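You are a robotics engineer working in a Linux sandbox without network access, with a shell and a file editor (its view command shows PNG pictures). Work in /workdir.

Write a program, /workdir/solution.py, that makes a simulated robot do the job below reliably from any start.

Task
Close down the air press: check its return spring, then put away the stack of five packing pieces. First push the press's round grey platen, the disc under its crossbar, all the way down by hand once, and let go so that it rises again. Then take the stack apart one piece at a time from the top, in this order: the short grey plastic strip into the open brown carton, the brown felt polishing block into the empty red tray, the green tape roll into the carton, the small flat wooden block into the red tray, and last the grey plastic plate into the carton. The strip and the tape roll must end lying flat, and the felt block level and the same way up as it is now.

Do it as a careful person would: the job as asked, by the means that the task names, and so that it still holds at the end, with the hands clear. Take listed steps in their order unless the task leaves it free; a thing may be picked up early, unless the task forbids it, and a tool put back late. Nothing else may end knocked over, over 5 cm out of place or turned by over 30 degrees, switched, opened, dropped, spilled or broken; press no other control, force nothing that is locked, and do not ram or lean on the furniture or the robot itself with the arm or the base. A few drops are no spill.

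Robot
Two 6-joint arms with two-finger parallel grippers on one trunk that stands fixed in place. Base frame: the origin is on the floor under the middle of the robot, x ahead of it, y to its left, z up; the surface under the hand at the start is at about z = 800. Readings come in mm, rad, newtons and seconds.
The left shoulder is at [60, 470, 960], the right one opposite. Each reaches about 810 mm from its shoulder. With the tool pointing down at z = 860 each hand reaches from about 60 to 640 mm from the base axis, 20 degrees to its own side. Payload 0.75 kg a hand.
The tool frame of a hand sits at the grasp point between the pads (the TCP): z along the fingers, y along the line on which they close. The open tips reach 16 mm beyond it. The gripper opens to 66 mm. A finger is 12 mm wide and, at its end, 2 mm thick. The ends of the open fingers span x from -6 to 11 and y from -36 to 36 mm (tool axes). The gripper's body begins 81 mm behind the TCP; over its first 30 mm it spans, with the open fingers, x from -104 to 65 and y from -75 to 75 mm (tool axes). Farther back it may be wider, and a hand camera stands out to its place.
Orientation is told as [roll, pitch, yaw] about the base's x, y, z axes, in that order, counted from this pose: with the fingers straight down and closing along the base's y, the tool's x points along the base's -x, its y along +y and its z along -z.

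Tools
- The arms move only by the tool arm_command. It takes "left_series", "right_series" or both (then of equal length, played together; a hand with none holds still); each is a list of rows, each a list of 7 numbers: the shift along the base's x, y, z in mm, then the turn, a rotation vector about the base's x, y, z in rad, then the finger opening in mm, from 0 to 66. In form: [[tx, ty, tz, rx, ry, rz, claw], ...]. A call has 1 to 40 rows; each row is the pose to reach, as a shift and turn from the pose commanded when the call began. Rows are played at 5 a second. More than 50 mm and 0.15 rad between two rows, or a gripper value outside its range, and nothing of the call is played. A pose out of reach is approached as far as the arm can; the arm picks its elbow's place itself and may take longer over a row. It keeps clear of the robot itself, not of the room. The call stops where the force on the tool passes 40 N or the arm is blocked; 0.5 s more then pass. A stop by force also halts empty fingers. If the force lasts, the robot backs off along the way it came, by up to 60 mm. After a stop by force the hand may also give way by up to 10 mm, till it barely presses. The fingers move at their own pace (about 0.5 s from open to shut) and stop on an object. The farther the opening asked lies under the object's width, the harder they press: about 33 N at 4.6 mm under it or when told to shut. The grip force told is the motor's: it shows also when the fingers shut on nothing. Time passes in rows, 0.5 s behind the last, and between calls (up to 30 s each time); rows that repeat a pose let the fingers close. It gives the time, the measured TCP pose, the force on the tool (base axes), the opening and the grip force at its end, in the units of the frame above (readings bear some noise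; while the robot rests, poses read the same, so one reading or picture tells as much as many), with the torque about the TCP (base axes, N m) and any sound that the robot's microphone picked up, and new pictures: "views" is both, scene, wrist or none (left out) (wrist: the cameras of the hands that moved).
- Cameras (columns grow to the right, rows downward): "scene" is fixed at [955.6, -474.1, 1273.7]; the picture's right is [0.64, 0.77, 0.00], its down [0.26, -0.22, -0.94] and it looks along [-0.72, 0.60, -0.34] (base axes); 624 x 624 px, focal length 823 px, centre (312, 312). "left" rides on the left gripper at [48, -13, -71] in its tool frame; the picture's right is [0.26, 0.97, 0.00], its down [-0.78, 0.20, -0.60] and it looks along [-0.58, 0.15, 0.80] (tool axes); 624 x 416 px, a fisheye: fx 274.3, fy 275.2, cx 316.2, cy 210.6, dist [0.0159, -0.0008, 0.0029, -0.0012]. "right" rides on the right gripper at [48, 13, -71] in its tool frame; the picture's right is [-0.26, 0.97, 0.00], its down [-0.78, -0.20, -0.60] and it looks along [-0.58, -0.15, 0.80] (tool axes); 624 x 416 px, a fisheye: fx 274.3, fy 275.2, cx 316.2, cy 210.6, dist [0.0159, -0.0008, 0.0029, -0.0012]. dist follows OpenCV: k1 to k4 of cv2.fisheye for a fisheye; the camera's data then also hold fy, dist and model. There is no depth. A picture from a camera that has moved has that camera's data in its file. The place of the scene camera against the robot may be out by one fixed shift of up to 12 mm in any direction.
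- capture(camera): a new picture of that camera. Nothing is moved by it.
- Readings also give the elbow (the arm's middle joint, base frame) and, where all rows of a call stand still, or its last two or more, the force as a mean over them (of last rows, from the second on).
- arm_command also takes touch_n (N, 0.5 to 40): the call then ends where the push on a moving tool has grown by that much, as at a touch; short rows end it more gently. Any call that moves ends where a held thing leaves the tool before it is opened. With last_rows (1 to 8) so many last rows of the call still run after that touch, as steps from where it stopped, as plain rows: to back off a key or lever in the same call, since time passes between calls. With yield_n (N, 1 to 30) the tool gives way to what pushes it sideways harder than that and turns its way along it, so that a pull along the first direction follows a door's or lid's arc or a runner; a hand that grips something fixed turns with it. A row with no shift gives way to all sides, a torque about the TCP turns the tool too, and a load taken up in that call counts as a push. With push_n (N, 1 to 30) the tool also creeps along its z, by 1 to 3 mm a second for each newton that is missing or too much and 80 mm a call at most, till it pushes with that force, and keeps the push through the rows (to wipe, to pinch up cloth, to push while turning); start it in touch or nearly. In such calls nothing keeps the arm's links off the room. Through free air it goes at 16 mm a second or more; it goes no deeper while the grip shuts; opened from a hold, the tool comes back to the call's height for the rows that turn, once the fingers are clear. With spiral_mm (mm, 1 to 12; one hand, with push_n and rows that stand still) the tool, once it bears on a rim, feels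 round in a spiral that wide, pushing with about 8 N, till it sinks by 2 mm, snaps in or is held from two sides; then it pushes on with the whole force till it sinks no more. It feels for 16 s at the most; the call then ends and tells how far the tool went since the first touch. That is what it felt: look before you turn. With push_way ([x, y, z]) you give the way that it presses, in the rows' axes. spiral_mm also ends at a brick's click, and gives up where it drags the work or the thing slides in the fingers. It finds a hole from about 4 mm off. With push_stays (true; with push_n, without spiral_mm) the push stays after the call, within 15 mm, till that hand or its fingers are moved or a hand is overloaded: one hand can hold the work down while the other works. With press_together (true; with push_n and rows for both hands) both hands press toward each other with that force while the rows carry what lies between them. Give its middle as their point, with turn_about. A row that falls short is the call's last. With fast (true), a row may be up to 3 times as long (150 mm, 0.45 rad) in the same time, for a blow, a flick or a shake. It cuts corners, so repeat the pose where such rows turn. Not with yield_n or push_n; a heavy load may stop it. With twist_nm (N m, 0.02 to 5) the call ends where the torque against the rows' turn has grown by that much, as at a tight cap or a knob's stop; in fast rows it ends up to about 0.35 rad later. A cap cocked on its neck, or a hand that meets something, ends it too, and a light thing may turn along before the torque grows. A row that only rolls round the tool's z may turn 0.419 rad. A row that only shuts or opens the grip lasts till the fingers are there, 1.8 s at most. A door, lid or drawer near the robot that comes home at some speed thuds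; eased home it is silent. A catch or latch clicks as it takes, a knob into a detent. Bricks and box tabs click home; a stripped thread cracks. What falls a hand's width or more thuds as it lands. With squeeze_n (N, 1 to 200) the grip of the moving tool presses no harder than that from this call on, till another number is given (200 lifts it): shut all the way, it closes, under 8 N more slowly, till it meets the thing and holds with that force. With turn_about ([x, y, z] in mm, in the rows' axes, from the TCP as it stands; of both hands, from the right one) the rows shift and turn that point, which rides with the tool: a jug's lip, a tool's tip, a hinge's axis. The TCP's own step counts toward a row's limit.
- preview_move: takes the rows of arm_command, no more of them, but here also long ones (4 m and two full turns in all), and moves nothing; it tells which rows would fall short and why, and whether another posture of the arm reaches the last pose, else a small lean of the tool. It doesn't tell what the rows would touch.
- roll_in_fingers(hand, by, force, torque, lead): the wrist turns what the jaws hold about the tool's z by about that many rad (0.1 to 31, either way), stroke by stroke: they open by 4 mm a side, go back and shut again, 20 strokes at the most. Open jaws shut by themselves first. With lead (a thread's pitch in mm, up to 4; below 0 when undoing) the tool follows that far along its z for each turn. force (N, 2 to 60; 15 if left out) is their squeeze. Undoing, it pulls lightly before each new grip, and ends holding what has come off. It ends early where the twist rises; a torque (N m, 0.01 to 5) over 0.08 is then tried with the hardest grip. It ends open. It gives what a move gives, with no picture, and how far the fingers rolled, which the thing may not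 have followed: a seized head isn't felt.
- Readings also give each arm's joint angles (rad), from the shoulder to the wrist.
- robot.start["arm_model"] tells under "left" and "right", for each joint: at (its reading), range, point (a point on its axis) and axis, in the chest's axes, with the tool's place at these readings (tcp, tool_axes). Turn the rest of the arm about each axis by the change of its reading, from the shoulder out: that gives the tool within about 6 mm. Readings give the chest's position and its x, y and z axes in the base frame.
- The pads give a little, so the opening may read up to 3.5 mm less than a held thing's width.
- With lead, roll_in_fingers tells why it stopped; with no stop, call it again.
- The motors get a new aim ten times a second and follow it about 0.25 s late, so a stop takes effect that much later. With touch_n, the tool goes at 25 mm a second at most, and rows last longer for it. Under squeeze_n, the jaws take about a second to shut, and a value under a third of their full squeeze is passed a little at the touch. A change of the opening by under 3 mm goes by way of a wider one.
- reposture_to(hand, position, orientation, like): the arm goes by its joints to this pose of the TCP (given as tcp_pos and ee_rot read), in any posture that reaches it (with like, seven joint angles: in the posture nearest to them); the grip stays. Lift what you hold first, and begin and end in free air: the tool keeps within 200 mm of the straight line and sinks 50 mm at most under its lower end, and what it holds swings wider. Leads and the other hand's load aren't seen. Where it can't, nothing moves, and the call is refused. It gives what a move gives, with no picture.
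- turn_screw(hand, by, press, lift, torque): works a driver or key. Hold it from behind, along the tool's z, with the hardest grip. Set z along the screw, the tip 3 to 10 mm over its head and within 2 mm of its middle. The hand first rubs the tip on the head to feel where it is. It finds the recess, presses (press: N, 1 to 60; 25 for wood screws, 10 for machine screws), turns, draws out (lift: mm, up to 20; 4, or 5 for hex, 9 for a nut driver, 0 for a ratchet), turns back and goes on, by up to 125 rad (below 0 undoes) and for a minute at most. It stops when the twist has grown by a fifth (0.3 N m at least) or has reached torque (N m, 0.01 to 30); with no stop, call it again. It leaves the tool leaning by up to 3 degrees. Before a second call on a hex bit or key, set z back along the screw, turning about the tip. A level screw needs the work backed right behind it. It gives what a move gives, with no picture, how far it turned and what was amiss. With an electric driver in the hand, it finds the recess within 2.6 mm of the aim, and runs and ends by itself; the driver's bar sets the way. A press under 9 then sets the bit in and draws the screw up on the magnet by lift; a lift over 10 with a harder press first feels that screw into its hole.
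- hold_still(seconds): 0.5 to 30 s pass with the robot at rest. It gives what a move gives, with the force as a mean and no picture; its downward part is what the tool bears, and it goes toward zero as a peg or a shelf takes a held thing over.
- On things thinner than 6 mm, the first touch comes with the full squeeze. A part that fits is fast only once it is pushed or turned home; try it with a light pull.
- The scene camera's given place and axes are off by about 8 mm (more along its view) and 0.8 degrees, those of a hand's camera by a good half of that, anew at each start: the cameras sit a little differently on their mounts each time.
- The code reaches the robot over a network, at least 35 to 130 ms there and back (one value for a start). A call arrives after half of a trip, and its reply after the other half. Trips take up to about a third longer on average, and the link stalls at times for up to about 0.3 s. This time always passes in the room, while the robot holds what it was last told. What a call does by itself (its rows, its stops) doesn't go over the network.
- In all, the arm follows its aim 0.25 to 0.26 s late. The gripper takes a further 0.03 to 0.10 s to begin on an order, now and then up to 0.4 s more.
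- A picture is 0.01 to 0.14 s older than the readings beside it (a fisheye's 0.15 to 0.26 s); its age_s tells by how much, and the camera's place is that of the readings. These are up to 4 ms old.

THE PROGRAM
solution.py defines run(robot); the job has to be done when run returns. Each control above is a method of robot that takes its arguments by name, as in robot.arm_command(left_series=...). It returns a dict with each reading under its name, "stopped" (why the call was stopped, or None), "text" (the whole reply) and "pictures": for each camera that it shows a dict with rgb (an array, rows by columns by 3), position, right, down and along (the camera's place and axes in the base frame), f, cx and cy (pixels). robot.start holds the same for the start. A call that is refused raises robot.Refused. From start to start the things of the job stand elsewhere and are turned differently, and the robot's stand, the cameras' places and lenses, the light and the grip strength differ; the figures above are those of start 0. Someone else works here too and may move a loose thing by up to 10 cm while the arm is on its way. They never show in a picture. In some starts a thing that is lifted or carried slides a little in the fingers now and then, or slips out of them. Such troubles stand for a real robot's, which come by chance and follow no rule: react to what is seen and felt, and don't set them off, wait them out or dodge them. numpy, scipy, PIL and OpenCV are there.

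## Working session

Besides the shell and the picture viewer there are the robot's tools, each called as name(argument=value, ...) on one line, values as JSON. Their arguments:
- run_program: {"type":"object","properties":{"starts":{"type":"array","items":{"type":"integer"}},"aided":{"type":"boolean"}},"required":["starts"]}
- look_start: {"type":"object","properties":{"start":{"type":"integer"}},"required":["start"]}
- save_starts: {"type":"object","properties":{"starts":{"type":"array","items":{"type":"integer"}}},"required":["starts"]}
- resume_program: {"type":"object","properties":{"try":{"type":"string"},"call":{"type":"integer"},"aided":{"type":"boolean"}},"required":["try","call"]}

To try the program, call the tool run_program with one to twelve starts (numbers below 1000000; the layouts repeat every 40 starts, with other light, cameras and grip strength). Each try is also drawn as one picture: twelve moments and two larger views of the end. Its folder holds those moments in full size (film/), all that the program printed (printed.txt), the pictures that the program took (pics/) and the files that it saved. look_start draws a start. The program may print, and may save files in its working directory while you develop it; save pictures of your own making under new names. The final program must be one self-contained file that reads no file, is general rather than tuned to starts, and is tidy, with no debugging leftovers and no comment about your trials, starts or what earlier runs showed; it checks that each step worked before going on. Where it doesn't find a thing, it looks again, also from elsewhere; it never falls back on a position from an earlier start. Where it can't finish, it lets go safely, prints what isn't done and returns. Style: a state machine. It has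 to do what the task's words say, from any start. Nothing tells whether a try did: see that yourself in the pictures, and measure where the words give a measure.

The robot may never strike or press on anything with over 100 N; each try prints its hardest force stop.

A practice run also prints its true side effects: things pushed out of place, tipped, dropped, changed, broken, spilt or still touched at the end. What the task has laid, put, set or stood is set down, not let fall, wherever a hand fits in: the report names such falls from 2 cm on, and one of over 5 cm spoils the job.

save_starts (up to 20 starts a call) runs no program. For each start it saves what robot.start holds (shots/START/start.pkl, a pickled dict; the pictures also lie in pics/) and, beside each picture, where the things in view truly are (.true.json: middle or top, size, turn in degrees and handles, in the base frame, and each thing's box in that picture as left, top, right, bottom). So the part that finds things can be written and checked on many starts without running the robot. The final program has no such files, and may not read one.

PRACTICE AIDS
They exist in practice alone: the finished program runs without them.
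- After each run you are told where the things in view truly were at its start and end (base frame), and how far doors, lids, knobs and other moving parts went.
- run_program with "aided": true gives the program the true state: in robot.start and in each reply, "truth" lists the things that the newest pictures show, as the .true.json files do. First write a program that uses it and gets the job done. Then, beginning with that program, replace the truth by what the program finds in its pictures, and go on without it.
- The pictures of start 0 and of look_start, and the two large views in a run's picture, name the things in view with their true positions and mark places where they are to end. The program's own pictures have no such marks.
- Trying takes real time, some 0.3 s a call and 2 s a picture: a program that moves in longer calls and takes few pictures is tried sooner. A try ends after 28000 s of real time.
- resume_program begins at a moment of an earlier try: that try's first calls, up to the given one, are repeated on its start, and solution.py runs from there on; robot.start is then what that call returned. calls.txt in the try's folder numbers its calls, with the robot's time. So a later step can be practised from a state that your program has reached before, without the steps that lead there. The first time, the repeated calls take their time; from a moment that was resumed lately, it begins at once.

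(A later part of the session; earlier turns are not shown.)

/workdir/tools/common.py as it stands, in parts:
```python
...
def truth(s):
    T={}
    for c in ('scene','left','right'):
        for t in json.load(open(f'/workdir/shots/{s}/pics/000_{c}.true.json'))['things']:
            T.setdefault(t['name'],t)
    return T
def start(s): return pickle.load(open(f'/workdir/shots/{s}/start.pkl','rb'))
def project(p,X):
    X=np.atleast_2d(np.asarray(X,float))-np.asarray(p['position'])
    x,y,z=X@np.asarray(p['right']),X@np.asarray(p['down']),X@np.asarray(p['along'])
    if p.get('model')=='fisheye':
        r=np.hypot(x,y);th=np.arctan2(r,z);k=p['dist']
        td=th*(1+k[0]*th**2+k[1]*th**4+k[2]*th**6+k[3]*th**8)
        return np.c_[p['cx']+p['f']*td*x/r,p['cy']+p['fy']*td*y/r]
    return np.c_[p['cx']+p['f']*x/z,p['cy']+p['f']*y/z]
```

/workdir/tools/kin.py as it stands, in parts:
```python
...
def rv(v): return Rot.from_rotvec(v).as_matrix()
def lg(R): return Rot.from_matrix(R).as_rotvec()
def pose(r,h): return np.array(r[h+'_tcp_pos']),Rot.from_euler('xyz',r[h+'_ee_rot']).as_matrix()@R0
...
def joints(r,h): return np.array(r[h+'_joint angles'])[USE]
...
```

View /workdir/tmp/a.png

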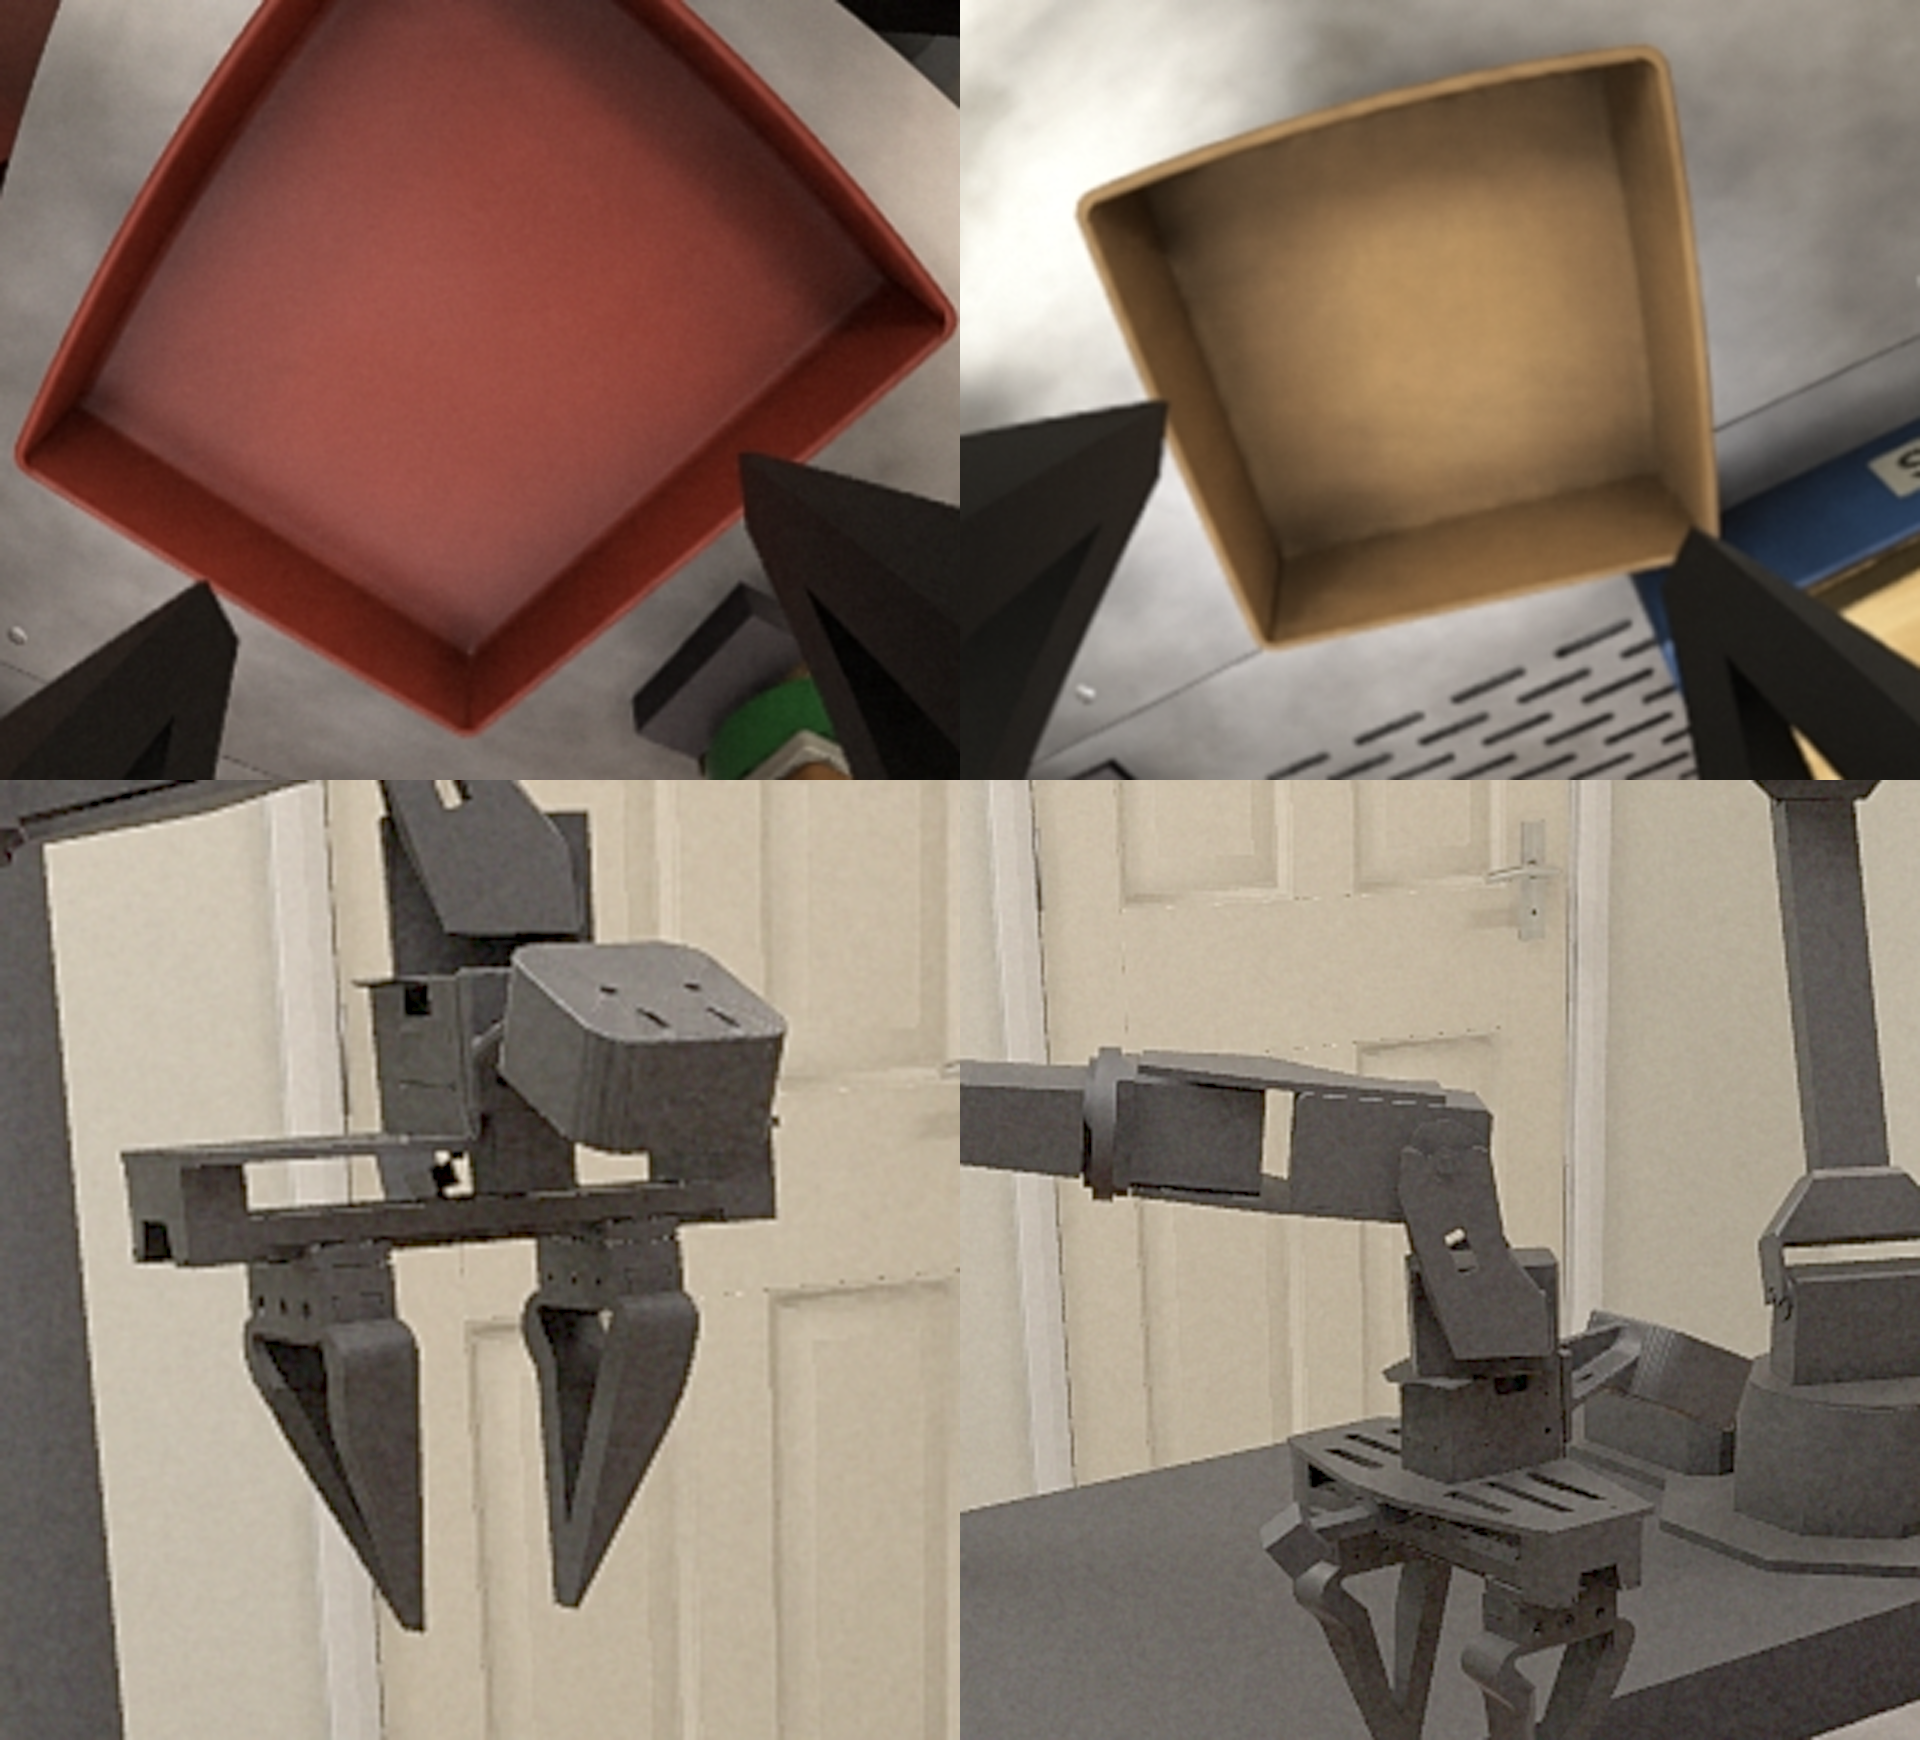

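```bash
cd /workdir; cat > tools/vis.py <<'E'
import numpy as np, cv2
from scipy.spatial import ConvexHull
from scipy.optimize import least_squares
from kin import *
def frame(R=np.eye(3),p=(0,0,0)):
    T=np.eye(4);T[:3,:3]=R;T[:3,3]=p;return T
def app(T,X): return X@T[:3,:3].T+T[:3,3]
inv=np.linalg.inv
def tw(v): return frame(rv(v[3:]),v[:3])
def campose(p): return frame(Rot.from_matrix(np.c_[p['right'],p['down'],p['along']]).as_matrix(),p['position'])
class View:
    def __init__(s,p):
        s.p=p;s.rgb=p['rgb'];s.im=cv2.GaussianBlur(p['rgb'].astype(np.float32),(0,0),.7);s.T=campose(p)
        s.f=np.array([p['f'],p.get('fy',p['f'])]);s.c=np.array([p['cx'],p['cy']]);s.k=p.get('dist') if p.get('model')=='fisheye' else None
        if s.k is None: s.c=s.c-.5
    def pix(s,X):
        if s.k is None: return s.c+s.f*X[...,:2]/np.maximum(X[...,2:],1)
        r=np.hypot(X[...,0],X[...,1])+1e-9;t=np.arctan2(r,X[...,2]);t2=t*t;k=s.k
        return s.c+s.f*X[...,:2]*(t*(1+t2*(k[0]+t2*(k[1]+t2*(k[2]+t2*k[3]))))/r)[...,None]
    def ray(s,uv):
        m=(np.asarray(uv,float)-s.c)/s.f
        if s.k is None:
            d=np.concatenate([m,np.ones(m.shape[:-1]+(1,))],-1);return d/np.linalg.norm(d,axis=-1,keepdims=True)
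        r=np.linalg.norm(m,axis=-1)+1e-9;T=np.linspace(0,1.5,600);k=s.k
        t=np.interp(r,T*(1+k[0]*T**2+k[1]*T**4+k[2]*T**6+k[3]*T**8),T)
        return np.concatenate([m*(np.sin(t)/r)[...,None],np.cos(t)[...,None]],-1)
    def inside(s,uv,m=4):
        h,w=s.rgb.shape[:2];ok=(uv[:,0]>m)&(uv[:,0]<w-1-m)&(uv[:,1]>m)&(uv[:,1]<h-1-m)
        if s.k is not None: ok&=np.linalg.norm(uv-s.c,axis=1)<305
        return ok
class Solid:
    def __init__(s,V,step=3,trim=2):
        V=np.array(V,float);H=ConvexHull(V);s.V=V;s.pl=np.unique(H.equations.round(6),axis=0);S=[]
        for i,(sim,nb) in enumerate(zip(H.simplices,H.neighbors)):
            for k,j in enumerate(nb):
                n1,n2=H.equations[i,:3],H.equations[j,:3]
                if j<i or n1@n2>.99999: continue
                a,b=V[np.delete(sim,k)];L=np.linalg.norm(b-a);tr=min(trim,L/4);n=max(1,round((L-2*tr)/step))
                for t in tr+(np.arange(n)+.5)/n*(L-2*tr): S.append([a+(b-a)*t/L,(b-a)/L,n1,n2])
        s.P,s.D,s.N1,s.N2=np.array(S).transpose(1,0,2);s.sharp=(s.N1*s.N2).sum(1)<.6
    def edges(s,eye,crease=False):
        f1=((eye-s.P)*s.N1).sum(1)>0;f2=((eye-s.P)*s.N2).sum(1)>0;m=f1!=f2
        if crease: m|=f1&f2&s.sharp
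        return s.P[m],s.D[m],(s.N1+s.N2)[m],(f1!=f2)[m]
    def hides(s,eye,X,grow=0):
        a=s.pl[:,:3]@eye+s.pl[:,3]-grow;b=(X-eye)@s.pl[:,:3].T
        with np.errstate(all='ignore'): t=-a/b
        return np.maximum(np.where(b<0,t,0).max(1),0)<np.minimum(np.where(b>=0,t,1).min(1),.995)
def box(l,w,z0,z1): return [(x*l/2,y*w/2,z) for x in(-1,1) for y in(-1,1) for z in(z0,z1)]
def disc(d,z0,z1,n=48): return [(d/2*np.cos(a),d/2*np.sin(a),z) for a in np.arange(n)*2*np.pi/n for z in(z0,z1)]
MODELS={'short grey plastic strip':Solid(box(86,18,0,16)),'felt polishing block':Solid(box(60,40,0,6)),'insulating tape':Solid(disc(62,0,19)),'wooden packing piece':Solid(box(43,50,0,8)),
 'grey plastic plate':Solid(box(87,51,0,15)),'coaster carton':Solid(box(118,118,0,45),4,6),'red parts tray':Solid(box(150,130,0,32),4,6)}
FELTTOP=Solid(box(58,38,6,32))
def finger(sg,g): return Solid([(x,sg*(y+g/2),z) for x,y,z in [(-7,-3,19),(8,-3,19),(-7,5,19),(8,5,19),(-10,-3,-85),(38,-3,-85),(-10,30,-85),(38,30,-85),(-10,-3,-50),(38,-3,-50),(-10,30,-50),(38,30,-50)]],50)
def objpose(t): return frame(rv([0,0,np.radians(t['yaw'])]),t['centre'][:2]+[t['foot_top_z'][0]])
def contour(v,T,solid,O,occ,crease=False):
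    eye=T[:3,3];P,D,N,sil=solid.edges(app(inv(O),eye),crease);W=app(O,P);ok=np.ones(len(P),bool)
    for so,Oo,gr in occ:
        if so is not solid: I=inv(Oo);ok&=~so.hides(app(I,eye),app(I,W),gr)
    M=inv(T)@O;uv=v.pix(app(M,P));d=v.pix(app(M,P+.3*D))-uv;o=v.pix(app(M,P+.3*N))-uv
    n=np.c_[d[:,1],-d[:,0]];n/=np.linalg.norm(n,axis=1)[:,None]+1e-12;n*=np.where((n*o).sum(1)<0,-1,1)[:,None]
    ok&=v.inside(uv)
    return P[ok],uv[ok],n[ok]
def search(v,uv,n,R,minG=3):
    t=np.arange(-R-1,R+1.01,.5);Q=(uv[:,None]+t[:,None]*n[:,None]).astype(np.float32)
    c=cv2.remap(v.im,Q[...,0],Q[...,1],cv2.INTER_CUBIC,borderMode=cv2.BORDER_REPLICATE)
    g=np.linalg.norm(c[:,2:]-c[:,:-2],axis=2);t=t[1:-1]
    pk=(g[:,1:-1]>=g[:,:-2])&(g[:,1:-1]>g[:,2:])&(g[:,1:-1]>minG)
    sc=pk*np.minimum(g[:,1:-1],25)*np.exp(-.5*(t[1:-1]/(R*.7))**2);i=sc.argmax(1)+1;r=np.arange(len(uv))
    a,b,cc=g[r,i-1],g[r,i],g[r,i+1]
    return t[i]+.25*(a-cc)/np.minimum(a-2*b+cc,-1e-6),sc.max(1)>0,b
def draw(v,T,objs,occ,k=2,crease=False):
    im=cv2.resize(v.rgb,None,fx=k,fy=k,interpolation=cv2.INTER_CUBIC)
    for so,O in objs:
        P,uv,n=contour(v,T,so,O,occ,crease)
        for u in (uv+.5)*k-.5: cv2.circle(im,(int(u[0]*16),int(u[1]*16)),12,(0,255,255),-1,cv2.LINE_AA,4)
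    return im
def fitcam(v,T,objs,occf,Rs=(12,8,6,4,3,2),prior=(15,.08)):
    T0=T.copy();x=np.zeros(6)
    for R in Rs:
        T=T0@tw(x);occ=occf(T);W=[];U=[];N=[];I=[];PP=[]
        for j,(so,O) in enumerate(objs):
            P,uv,n=contour(v,T,so,O,occ)
            if len(P)==0: continue
            d,ok,g=search(v,uv,n,R);W.append(app(O,P)[ok]);U.append((uv+d[:,None]*n)[ok]);N.append(n[ok]);I+=[j]*ok.sum();PP.append(P[ok])
        W,U,N,PP=map(np.concatenate,(W,U,N,PP))
        f=lambda x:np.r_[((v.pix(app(inv(T0@tw(x)),W))-U)*N).sum(1),x[:3]/prior[0]*R/2,x[3:]/prior[1]*R/2]
        r=least_squares(f,x,loss='cauchy',f_scale=R/5,x_scale=[1,1,1,.003,.003,.003]);x=r.x
    e=r.fun[:-6]
    return T0@tw(x),dict(e=e,P=PP,U=U,N=N,I=np.array(I),J=r.jac)
def coarse(v,T,objs,occf):
    gx=cv2.Sobel(v.im,cv2.CV_32F,1,0)/8;gy=cv2.Sobel(v.im,cv2.CV_32F,0,1)/8
    E=np.array([cv2.GaussianBlur(np.minimum(np.linalg.norm(gx*np.cos(a)+gy*np.sin(a),axis=2),15)-np.minimum(np.linalg.norm(-gx*np.sin(a)+gy*np.cos(a),axis=2),15),(0,0),2.5) for a in np.arange(8)*np.pi/8])
    W=[];A=[]
    for so,O in objs:
        P,uv,n=contour(v,T,so,O,occf(T));W.append(app(inv(T)@O,P));A.append(np.round(np.arctan2(n[:,1],n[:,0])/np.pi*8).astype(int)%8)
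    W=np.concatenate(W)[::2];A=np.concatenate(A)[::2];h,w=E.shape[1:];rng=np.random.default_rng(0)
    def score(X):
        C=np.einsum('kpi,kij->kpj',W[None]-X[:,None,:3],Rot.from_rotvec(X[:,3:]).as_matrix());uv=np.rint(v.pix(C)).astype(int)
        return E[A,uv[...,1].clip(0,h-1),uv[...,0].clip(0,w-1)].mean(1)
    sg=np.array([7,7,7,.04,.04,.04])*(1 if v.k is not None else [1,1,1,.3,.3,.3])*np.ones(6);X=rng.normal(size=(8000,6))*sg
    for it in range(7):
        s=score(X);X=X[np.argsort(-s)[:40]];best=X[0];sg=sg*.6;X=np.vstack([X,np.repeat(X,40,0)+rng.normal(size=(1600,6))*sg*.6])
    return T@tw(best)
def scene_objs(tr):
    objs=[(MODELS[n],objpose(tr[n])) for n in MODELS]
    occ=[(s,O,.5) for s,O in objs]+[(FELTTOP,objpose(tr['felt polishing block']),1)]
    return objs,occ
def occ_fn(r,h,occ):
    if h=='scene': return lambda T:occ
    p,R=pose(r,h);M=inv(campose(r['pictures'][h]))@frame(R,p);F=[finger(sg,r[h+'_grip_width']) for sg in(-1,1)]
    return lambda T:occ+[(f,T@M,4) for f in F]
E
cat > tools/fit_starts.py <<'E'
import sys; sys.path.insert(0,'/workdir/tools')
from vis import *; from common import *
np.set_printoptions(precision=1,suppress=True,linewidth=200)
out={}
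for s in range(30):
    S=start(s);objs,occ=scene_objs(truth(s));line=str(s)
    for h in('scene','right','left'):
        v=View(S['pictures'][h]);of=occ_fn(S,h,occ)
        T,info=fitcam(v,coarse(v,v.T,objs,of),objs,of,Rs=(6,4,3,2));out[s,h]=T
        line+=f" | {h[0]} {T[:3,3]-v.T[:3,3]} {np.degrees(lg(T[:3,:3]@v.T[:3,:3].T))} {len(info['e'])} {np.median(abs(info['e'])):.2f}"
    print(line,flush=True)
pickle.dump(out,open('/workdir/tmp/startcams.pkl','wb'))
E
time python3 tools/fit_starts.py
```

```text
0 | s [ 15.    0.2 -12. ] [-0.   0.6  1.6] 455 0.37 | r [-13.8  19.8  -8.2] [-0.  -4.9 -2.8] 331 0.21 | l [ -1.5 -15.9   6.4] [ 2.9 -2.1  1.6] 246 0.24
1 | s [ 6.6 -9.3  1.9] [ 1.2  0.9 -0.9] 466 0.22 | r [-11.   -8.5   6.1] [0.3 2.2 1.6] 217 0.21 | l [ 9.3 -7.1 12.9] [ 3.5  0.7 -0.5] 204 0.38
2 | s [11.7  8.3  1.3] [ 0.   0.4 -0.3] 448 0.25 | r [35.  -3.9 22.4] [-0.1  0.6 -0.8] 299 0.66 | l [-3.5 -1.1 12.8] [-0.1  0.6  1. ] 140 0.23
3 | s [  4.9 -12.1  -8.5] [ 0.6  1.1 -0.4] 452 0.30 | r [ 5.1 16.5 -2.8] [-5.6  0.3  0.1] 151 0.15 | l [-8.   5.5 12. ] [1.3 1.6 0.3] 139 0.25
4 | s [17.7 -1.7  3.9] [ 0.7  0.7 -0. ] 459 0.26 | r [-6.3  5.1 -0.8] [ 1.  -1.1  2.6] 352 0.26 | l [  1.9  -5.5 -21.4] [-3.9 -1.6 -5.2] 40 0.24
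5 | s [ 2.4  4.1 -6. ] [ 0.3  0.3 -0.5] 461 0.26 | r [ 2.1 11.1 -0.3] [ 0.8 -1.3 -0.7] 353 0.18 | l [-21.6   3.   17.9] [-3.8  0.2 -0.4] 219 0.24
6 | s [22.5  4.1  5.2] [ 1.   0.7 -1. ] 456 0.31 | r [12.6  8.2  3.9] [-3.8  1.8  0.9] 228 0.20 | l [  2.7 -15.2   7. ] [ 5.8 -1.4 -3.8] 239 0.29
7 | s [10.8 -4.5 -0.8] [0.4 1.5 0.4] 415 0.29 | r [  3.2   6.6 -10.1] [-0.5 -2.1  2.1] 314 0.20 | l [-16.9  -4.7   4.9] [-0.8 -1.6 -2.9] 248 0.35
8 | s [ 1.  19.3 -6.3] [-0.3 -0.1  1. ] 428 0.25 | r [1.6 4.2 7.3] [-1.1  0.5 -2.6] 324 0.31 | l [-6.5 -0.2  3.6] [-0.  -0.6  3. ] 268 0.27
9 | s [25. 10.  5.] [ 1.3  1.8 -0.6] 444 0.24 | r [-13.5   9.   12.5] [ 0.4 -1.1  1.7] 344 0.20 | l [  6.9 -14.7 -16.3] [-0.9  6.3  4.1] 34 0.46
10 | s [17.3 14.8  2.6] [-0.3  0.5  0.7] 438 0.27 | r [-6.2  6.6 13.3] [-4.1 -2.6 -2.3] 337 0.32 | l [-24.5   7.1   4.4] [-1.8  1.9  0.1] 164 0.25
11 | s [ 6.2 -1.   0.7] [-0.3 -0.3 -0.3] 447 0.31 | r [-4.9 -1.   7.5] [2.4 0.8 1.7] 340 0.26 | l [ -8.3 -10.7   5. ] [ 6.2 -0.3 -1.4] 199 0.30
12 | s [ 8.6 -4.5 -0.8] [ 0.7  0.4 -0.7] 461 0.30 | r [-8.3  7.7 18. ] [ 0.9 -3.5 -0.4] 221 0.83 | l [ 11.9 -16.1  13.1] [ 4.6  0.2 -1.6] 164 0.25
13 | s [20.  11.7 24.6] [0.8 0.1 0.2] 459 0.32 | r [-19.8  -4.6 -10.5] [-2.1 -2.7  2.2] 294 0.28 | l [1.9 5.3 5.5] [-3.1  1.3  3.1] 309 0.34
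14 | s [12.6  1.6  3.7] [ 1.1 -0.2  0.4] 465 0.36 | r [ 4.5  7.9 12.2] [-1.3  0.8  1.3] 238 0.68 | l [ 4.3 -7.3 12.2] [2.8 0.9 1.3] 146 0.36
15 | s [ 3.7  9.6 -5.3] [-1.  -0.3  0.1] 413 0.24 | r [ 4.4  7.5 -1.3] [-0.5  0.5 -1. ] 261 0.27 | l [-6.5 -2.8 12.6] [-0.2  1.7  1.8] 189 0.21
16 | s [26.7 13.7  7.9] [ 0.  -0.1 -1.1] 474 0.30 | r [-0.9 -6.1  4.6] [ 2.7  2.2 -2.9] 334 0.21 | l [-5.3  0.6  3.2] [-1.3 -0.2  1.2] 242 0.32
17 | s [12.5  6.1 -5.6] [-0.1  0.4  0. ] 466 0.28 | r [-2.1  2.1 -1.6] [0.7 0.9 2.4] 313 0.25 | l [ 0.8 -9.9 14. ] [ 2.4 -0.3  0.9] 243 0.24
18 | s [ 3.   4.5 -3.7] [-0.4  0.3 -0.2] 383 0.27 | r [-16.3   6.2  -4.9] [-1.6 -4.1  0.5] 346 0.34 | l [ -0.9 -10.3 -13.3] [-1.7 -1.9  0.4] 36 0.10
19 | s [16.6  7.1 11.1] [ 0.6  0.4 -0.5] 463 0.35 | r [-44.7   4.8 -15.7] [-1.  -5.3  1.7] 151 0.25 | l [-2.6 14.4  9.4] [-0.5  0.8 -1.4] 113 0.21
20 | s [ 10.8  -4.9 -44.3] [1.  2.3 0.2] 433 0.33 | r [ 5.1 -4.2 -3.3] [-3.3  0.6  3. ] 210 0.19 | l [11.8 10.3 12.4] [-0.4  3.5  4.3] 259 0.24
21 | s [ 9.   8.2 -5.4] [0.3 0.1 0.2] 387 0.31 | r [-4.  -0.1 10.6] [0.9 2.7 1. ] 273 0.17 | l [-4.   9.8  5.5] [ 0.2 -0.6  3.5] 279 0.19
22 | s [26.  21.  16.9] [ 0.5  0.3 -0.5] 465 0.33 | r [-8.5  6.5  8.6] [ 2.1 -0.4 -3. ] 281 0.19 | l [-22.2  -2.5   4.1] [ 1.5 -1.9  4.9] 280 0.25
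23 | s [17.5 14.8 -3.2] [ 0.7  1.3 -0.5] 455 0.26 | r [-5.9 12.3  9. ] [ 0.5 -0.3 -2.9] 287 0.26 | l [ 5.  18.8  9.2] [0.5 0.1 1.9] 115 0.17
24 | s [13.  24.  12.2] [-0.2  0.9 -0.5] 474 0.24 | r [-0.3 10.8  1. ] [-2.3 -2.4 -1. ] 318 0.20 | l [-13.8 -10.7   0.2] [ 0.9 -1.6 -3.1] 213 0.19
25 | s [-9.5 15.  -5. ] [-0.4 -1.4 -0.9] 487 0.26 | r [-2.5 15.3 -3.1] [ 1.5 -1.7 -2.3] 363 0.13 | l [ -2.6  -7.9 -14. ] [-0.3  2.3 -2.2] 26 0.07
26 | s [10.2 -1.7 10.8] [ 0.9  1.2 -0.8] 459 0.24 | r [-2.4 -0.5 -0. ] [0.8 0.8 1.3] 254 0.17 | l [-0.3  0.4 -0.4] [-0.4  0.3  4.4] 292 0.24
27 | s [ 22.7   2.8 -24.1] [ 0.6  1.6 -0.5] 460 0.33 | r [-6.9 12.4  3.6] [-4.8 -1.2 -1.8] 282 0.30 | l [-27.3  -0.6   6.3] [ 1.3 -1.6  0.3] 208 0.33
28 | s [12.2 19.6 -3.2] [ 0.9  0.1 -0.2] 398 0.33 | r [ 8.2  5.7 14. ] [1.8 1.9 0.2] 172 0.22 | l [16.2 -5.4 15. ] [1.4 0.5 0.3] 142 0.18
29 | s [23.8  0.9  7.4] [-0.2  0.5  0.3] 427 0.29 | r [-12.7  15.7  -0. ] [-0.9 -3.3  0.7] 321 0.22 | l [-3.2  5.1  3.9] [ 0.5 -0.1 -4.6] 304 0.30
real	0m39.532s
user	0m37.531s
sys	0m2.046s
```

```bash
cd /workdir; cat > tools/fit_run.py <<'E'
import sys; sys.path.insert(0,'/workdir/tools')
from vis import *; from common import *
np.set_printoptions(precision=1,suppress=True,linewidth=200)
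L=pickle.load(open('runs/003_start0/log.pkl','rb'))
objs,occ=scene_objs(truth(0));out={};tiles=[]
for i,r in enumerate(L):
    for h in r['pictures']:
        v=View(r['pictures'][h]);of=occ_fn(r,h,occ)
        try: T,info=fitcam(v,coarse(v,v.T,objs,of),objs,of,Rs=(6,4,3,2),prior=(50,.3))
        except Exception as e: print(i,h,e);continue
        out[i,h]=(T,info)
        if h=='scene': print(i,h,T[:3,3]-v.T[:3,3]);continue
        p,R=pose(r,h);G=T@inv(v.T)@frame(R,p)
        print(i,h[0],np.round(joints(r,h),2).tolist(),f"tcp {G[:3,3]-p} base {np.degrees(lg(G[:3,:3]@R.T))} | tool {R.T@(G[:3,3]-p)} {np.degrees(lg(R.T@G[:3,:3]))} {len(info['e'])} {np.median(abs(info['e'])):.2f}")
        if i in(7,9,30,32): tiles.append(draw(v,T,objs,of(T),3)[:900,200:1500])
pickle.dump(out,open('/workdir/tmp/run3cams.pkl','wb'))
cv2.imwrite('tmp/a.png',cv2.resize(np.vstack([np.hstack(tiles[:2]),np.hstack(tiles[2:])]),None,fx=.75,fy=.75,interpolation=cv2.INTER_AREA)[...,::-1])
E
python3 tools/fit_run.py
```

```text
0 scene [ 15.5   0.9 -11.8]
0 r [1.05, 0.28, 1.04, 0.0, 1.83, 1.05] tcp [-8.4 17.4 -3.9] base [-0.  -4.9 -2.8] | tool [ 8.3 17.5  3.8] [ 0.  -4.9  2.9] 331 0.20
0 l [1.04, 0.17, 1.2, 0.0, 1.78, 1.04] tcp [ -0.3 -10.5   8.3] base [ 2.8 -2.3  1.6] | tool [  0.4 -10.5  -8.4] [-2.8 -2.3 -1.7] 249 0.23
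1 left need at least one array to concatenate
2 scene [ 11.1  -7.1 -13.8]
2 r [1.05, 0.28, 1.05, 0.0, 1.81, 1.05] tcp [-12.6  13.4   0.7] base [ 1.1 -5.2 -3.1] | tool [12.5 13.4 -0.8] [-1.1 -5.2  3.1] 223 0.35
3 scene [ 15.6   1.8 -11.7]
3 r [1.05, 0.28, 1.05, 0.0, 1.82, 1.05] tcp [-10.9  10.4   0.2] base [ 1.6 -4.8 -3.1] | tool [10.9 10.4 -0.2] [-1.6 -4.8  3.1] 160 0.28
4 scene [ 14.8   0.8 -12.2]
4 r [1.05, 0.28, 1.05, 0.0, 1.82, 1.05] tcp [-12.7  10.2   0.4] base [ 1.6 -5.2 -3. ] | tool [12.7 10.2 -0.4] [-1.6 -5.1  3.1] 168 0.25
5 r [0.99, 0.48, 0.9, 0.0, 1.76, 0.99] tcp [-6.2 16.5 -4.6] base [-0.3 -4.5 -2.4] | tool [ 6.2 16.5  4.6] [ 0.3 -4.5  2.4] 353 0.34
6 r [0.86, 0.48, 1.1, 0.0, 1.57, 0.85] tcp [-3.9 16.4 -5.2] base [-1.2 -4.8 -1.3] | tool [ 3.8 16.5  5. ] [ 1.2 -4.8  1.4] 240 0.45
7 scene [ 1.1 -8.6 -7.9]
7 r [0.97, 0.65, 0.93, 0.0, 1.56, 0.96] tcp [-6.3 16.3 -5.9] base [-0.7 -4.8 -1.8] | tool [ 6.2 16.3  5.9] [ 0.8 -4.8  1.8] 269 0.28
8 scene [ 15.4   1.4 -11.9]
8 r [0.97, 0.66, 0.92, 0.02, 1.58, 0.18] tcp [-8.6 11.4 -7.2] base [ 0.  -5.2 -2.3] | tool [-2.  14.1  7.4] [ 3.7 -3.8  2.2] 231 0.26
9 scene [ 12.   -6.3 -12.9]
9 r [0.96, 0.67, 0.9, 0.02, 1.6, -0.6] tcp [-7.3  8.1 -6.7] base [ 0.4 -4.7 -2. ] | tool [-8.1  7.1  6.9] [ 4.7 -0.5  2. ] 245 0.23
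10 scene [ 10.9  -7.5 -13.9]
10 r [0.96, 0.66, 0.99, 0.02, 1.5, -0.6] tcp [-6.9  8.1 -6. ] base [ 0.5 -4.6 -1.8] | tool [-8.1  6.8  6.2] [ 4.6 -0.5  1.7] 250 0.23
11 scene [ 1.2 -8.9 -6.9]
11 r [0.88, 0.48, 1.31, 0.26, 1.14, -0.77] tcp [-7.4  7.  -6.9] base [ 0.5 -3.7 -1.5] | tool [-4.4  7.1  9.1] [ 4.  -0.6  0.2] 190 0.39
12 r [1.02, 0.83, 0.71, 0.04, 1.1, -0.21] tcp [-10.2  15.2   4.2] base [-1.4 -2.1 -0.9] | tool [-11.8  14.6   0.6] [ 2.6  0.6 -0.4] 86 0.17
13 r [0.98, 0.53, 1.05, 0.02, 1.62, -1.37] tcp [-4.2  5.  -6. ] base [ 1.2 -4.5 -2.4] | tool [-6.5 -0.9  6. ] [4.  2.1 2.5] 193 0.27
14 r [0.86, 0.22, 1.5, -0.0, 1.48, -2.28] tcp [ 2.9  3.6 -3.1] base [ 0.3 -3.8 -1.6] | tool [ 3.  -3.7  2.8] [0.4 3.8 1.8] 350 0.38
15 r [0.87, 0.18, 1.72, 0.02, 1.27, -0.72] tcp [-6.8  6.3 -0.7] base [-0.7 -5.3 -0.7] | tool [-6.4  6.8  0.9] [5.3 0.7 0.8] 378 0.41
16 r [0.87, 0.2, 1.83, 0.02, 1.1, 0.07] tcp [-8.7 11.7 -2. ] base [-1.3 -5.1 -1. ] | tool [-2.2 14.4  2.3] [ 4.5 -2.7  0.9] 154 0.32
17 r [0.84, -0.19, 1.98, 0.02, 1.36, 0.31] tcp [-19.8   3.3  -5.3] base [ 0.5 -8.4 -0.7] | tool [15.3 12.8  5.7] [ 3.8 -7.5  0.7] 100 0.23
18 r [1.04, 0.23, 1.46, -0.01, 1.45, 1.82] tcp [-0.9 18.2 -3.6] base [-0.5 -3.9 -1.5] | tool [13.5 12.2  3.6] [-2.4 -3.2  1.5] 261 0.26
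19 r [1.03, 0.59, 0.9, -0.02, 1.67, 2.41] tcp [-1.1 16.7 -5.2] base [-0.3 -4.5 -1.7] | tool [16.8  1.9  4.8] [-4.4 -1.1  1.7] 237 0.28
20 r [0.82, 0.73, 0.3, 0.01, 2.11, 0.83] tcp [-4.2 14.8  1.1] base [ 0.4 -4.6 -3.5] | tool [ 4.2 14.8 -1. ] [-0.4 -4.7  3.4] 249 0.19
21 r [0.82, 0.75, 0.24, 0.0, 2.13, 0.82] tcp [-4.6 16.  -8.2] base [-1.3 -3.3 -3.6] | tool [ 4.7 15.9  8.3] [ 1.3 -3.4  3.5] 243 0.14
22 r [0.94, 0.78, 0.37, -0.22, 1.83, 0.86] tcp [-5.3 14.5 -0.4] base [ 0.6 -4.8 -2.7] | tool [ 5.1 14.5 -1.1] [ 0.2 -4.8  2.7] 93 0.12
23 r [1.02, 0.75, 0.51, -0.28, 1.51, 1.3] tcp [-6.9 -0.2 12. ] base [ 4.5 -3.6 -1.3] | tool [  1.7   1.4 -13.7] [-4.6 -2.6  2.5] 131 0.30
24 r [0.7, 0.44, 0.88, -0.01, 1.68, 0.17] tcp [-0.2 12.5 -1.7] base [-1.1 -3.6 -2.1] | tool [-5.7 10.9  2.7] [ 3.  -2.6  1.7] 127 0.22
25 r [1.08, 0.44, 1.26, -0.41, 1.24, 1.17] tcp [-9.6 20.3 -0.8] base [ 1.  -5.7 -0.6] | tool [ 8.9 20.3 -3.3] [-0.6 -5.7  1. ] 148 0.19
26 right need at least one array to concatenate
27 r [0.9, 0.48, 0.81, 0.14, 1.98, 0.94] tcp [-8.3 14.9 -5.3] base [-0.7 -4.9 -3. ] | tool [ 7.2 15.   6.4] [ 0.2 -4.9  3.1] 288 0.21
28 r [0.46, -0.52, 1.92, 0.09, 1.88, 0.48] tcp [-10.6 -31.1  15.8] base [-0.3 -5.  -2.3] | tool [ 13.  -30.9 -14.3] [-0.1 -5.   2.2] 42 0.04
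29 l [0.93, 0.34, 1.14, 0.0, 1.66, 0.94] tcp [-1.2  3.4  5.7] base [ 0.6 -2.8  0.8] | tool [ 1.2  3.4 -5.7] [-0.6 -2.8 -0.8] 287 0.29
30 l [0.74, 0.35, 1.4, 0.0, 1.37, 0.73] tcp [  0.5 -11.9   8.2] base [ 5.2 -1.3  1.5] | tool [ -0.6 -12.   -8.1] [-5.3 -1.4 -1.4] 160 0.29
31 l [0.73, 0.39, 1.45, 0.01, 1.3, -0.05] tcp [ 0.5 -1.3  8.6] base [1.2 0.1 0.4] | tool [-1.4 -0.7 -8.6] [-0.8  0.9 -0.4] 86 0.28
32 l [0.85, 0.47, 1.09, 0.02, 1.59, -0.72] tcp [-2.  -0.1  3. ] base [ 1.4 -1.8  1.1] | tool [-0.1 -2.1 -3. ] [-1.8  1.4 -1.2] 308 0.31
33 l [0.97, 0.71, 0.86, 0.17, 1.39, -0.62] tcp [-4.2 -0.5 -0.1] base [ 1.  -2.1  1.6] | tool [-0.5 -4.2  0.3] [-2.4  0.9 -1.1] 183 0.25
34 l [0.94, 0.64, 1.17, 0.31, 1.04, -0.75] tcp [-4.2 -1.4 -1.6] base [ 1.3 -1.4  0.4] | tool [-0.6 -4.1  2.2] [-1.4  1.2  0.1] 143 0.27
35 l [0.98, 0.53, 1.07, 0.02, 1.61, -1.37] tcp [-0.9  1.6 -0.1] base [ 1.  -1.5  0.4] | tool [ 0.5 -1.7  0.2] [-0.3  1.7 -0.6] 199 0.30
36 l [1.04, 0.44, 1.2, -0.0, 1.53, 1.56] tcp [ 1.3 -0.   1.1] base [ 1.1 -2.8  0.6] | tool [-1.1 -0.6 -1.1] [ 0.4 -3.  -0.7] 258 0.28
37 l [0.83, 0.04, 1.42, 0.01, 1.71, 0.31] tcp [-3.6  7.7  3.5] base [-0.4 -2.5  0.8] | tool [ 7.   4.9 -3.4] [-0.9 -2.4 -0.8] 120 0.19/workdir/tools/vis.py:100: RuntimeWarning: Mean of empty slice.
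  return E[A,uv[...,1].clip(0,h-1),uv[...,0].clip(0,w-1)].mean(1)
numpy/_core/_methods.py:136: RuntimeWarning: invalid value encountered in divide
  ret = um.true_divide(
```

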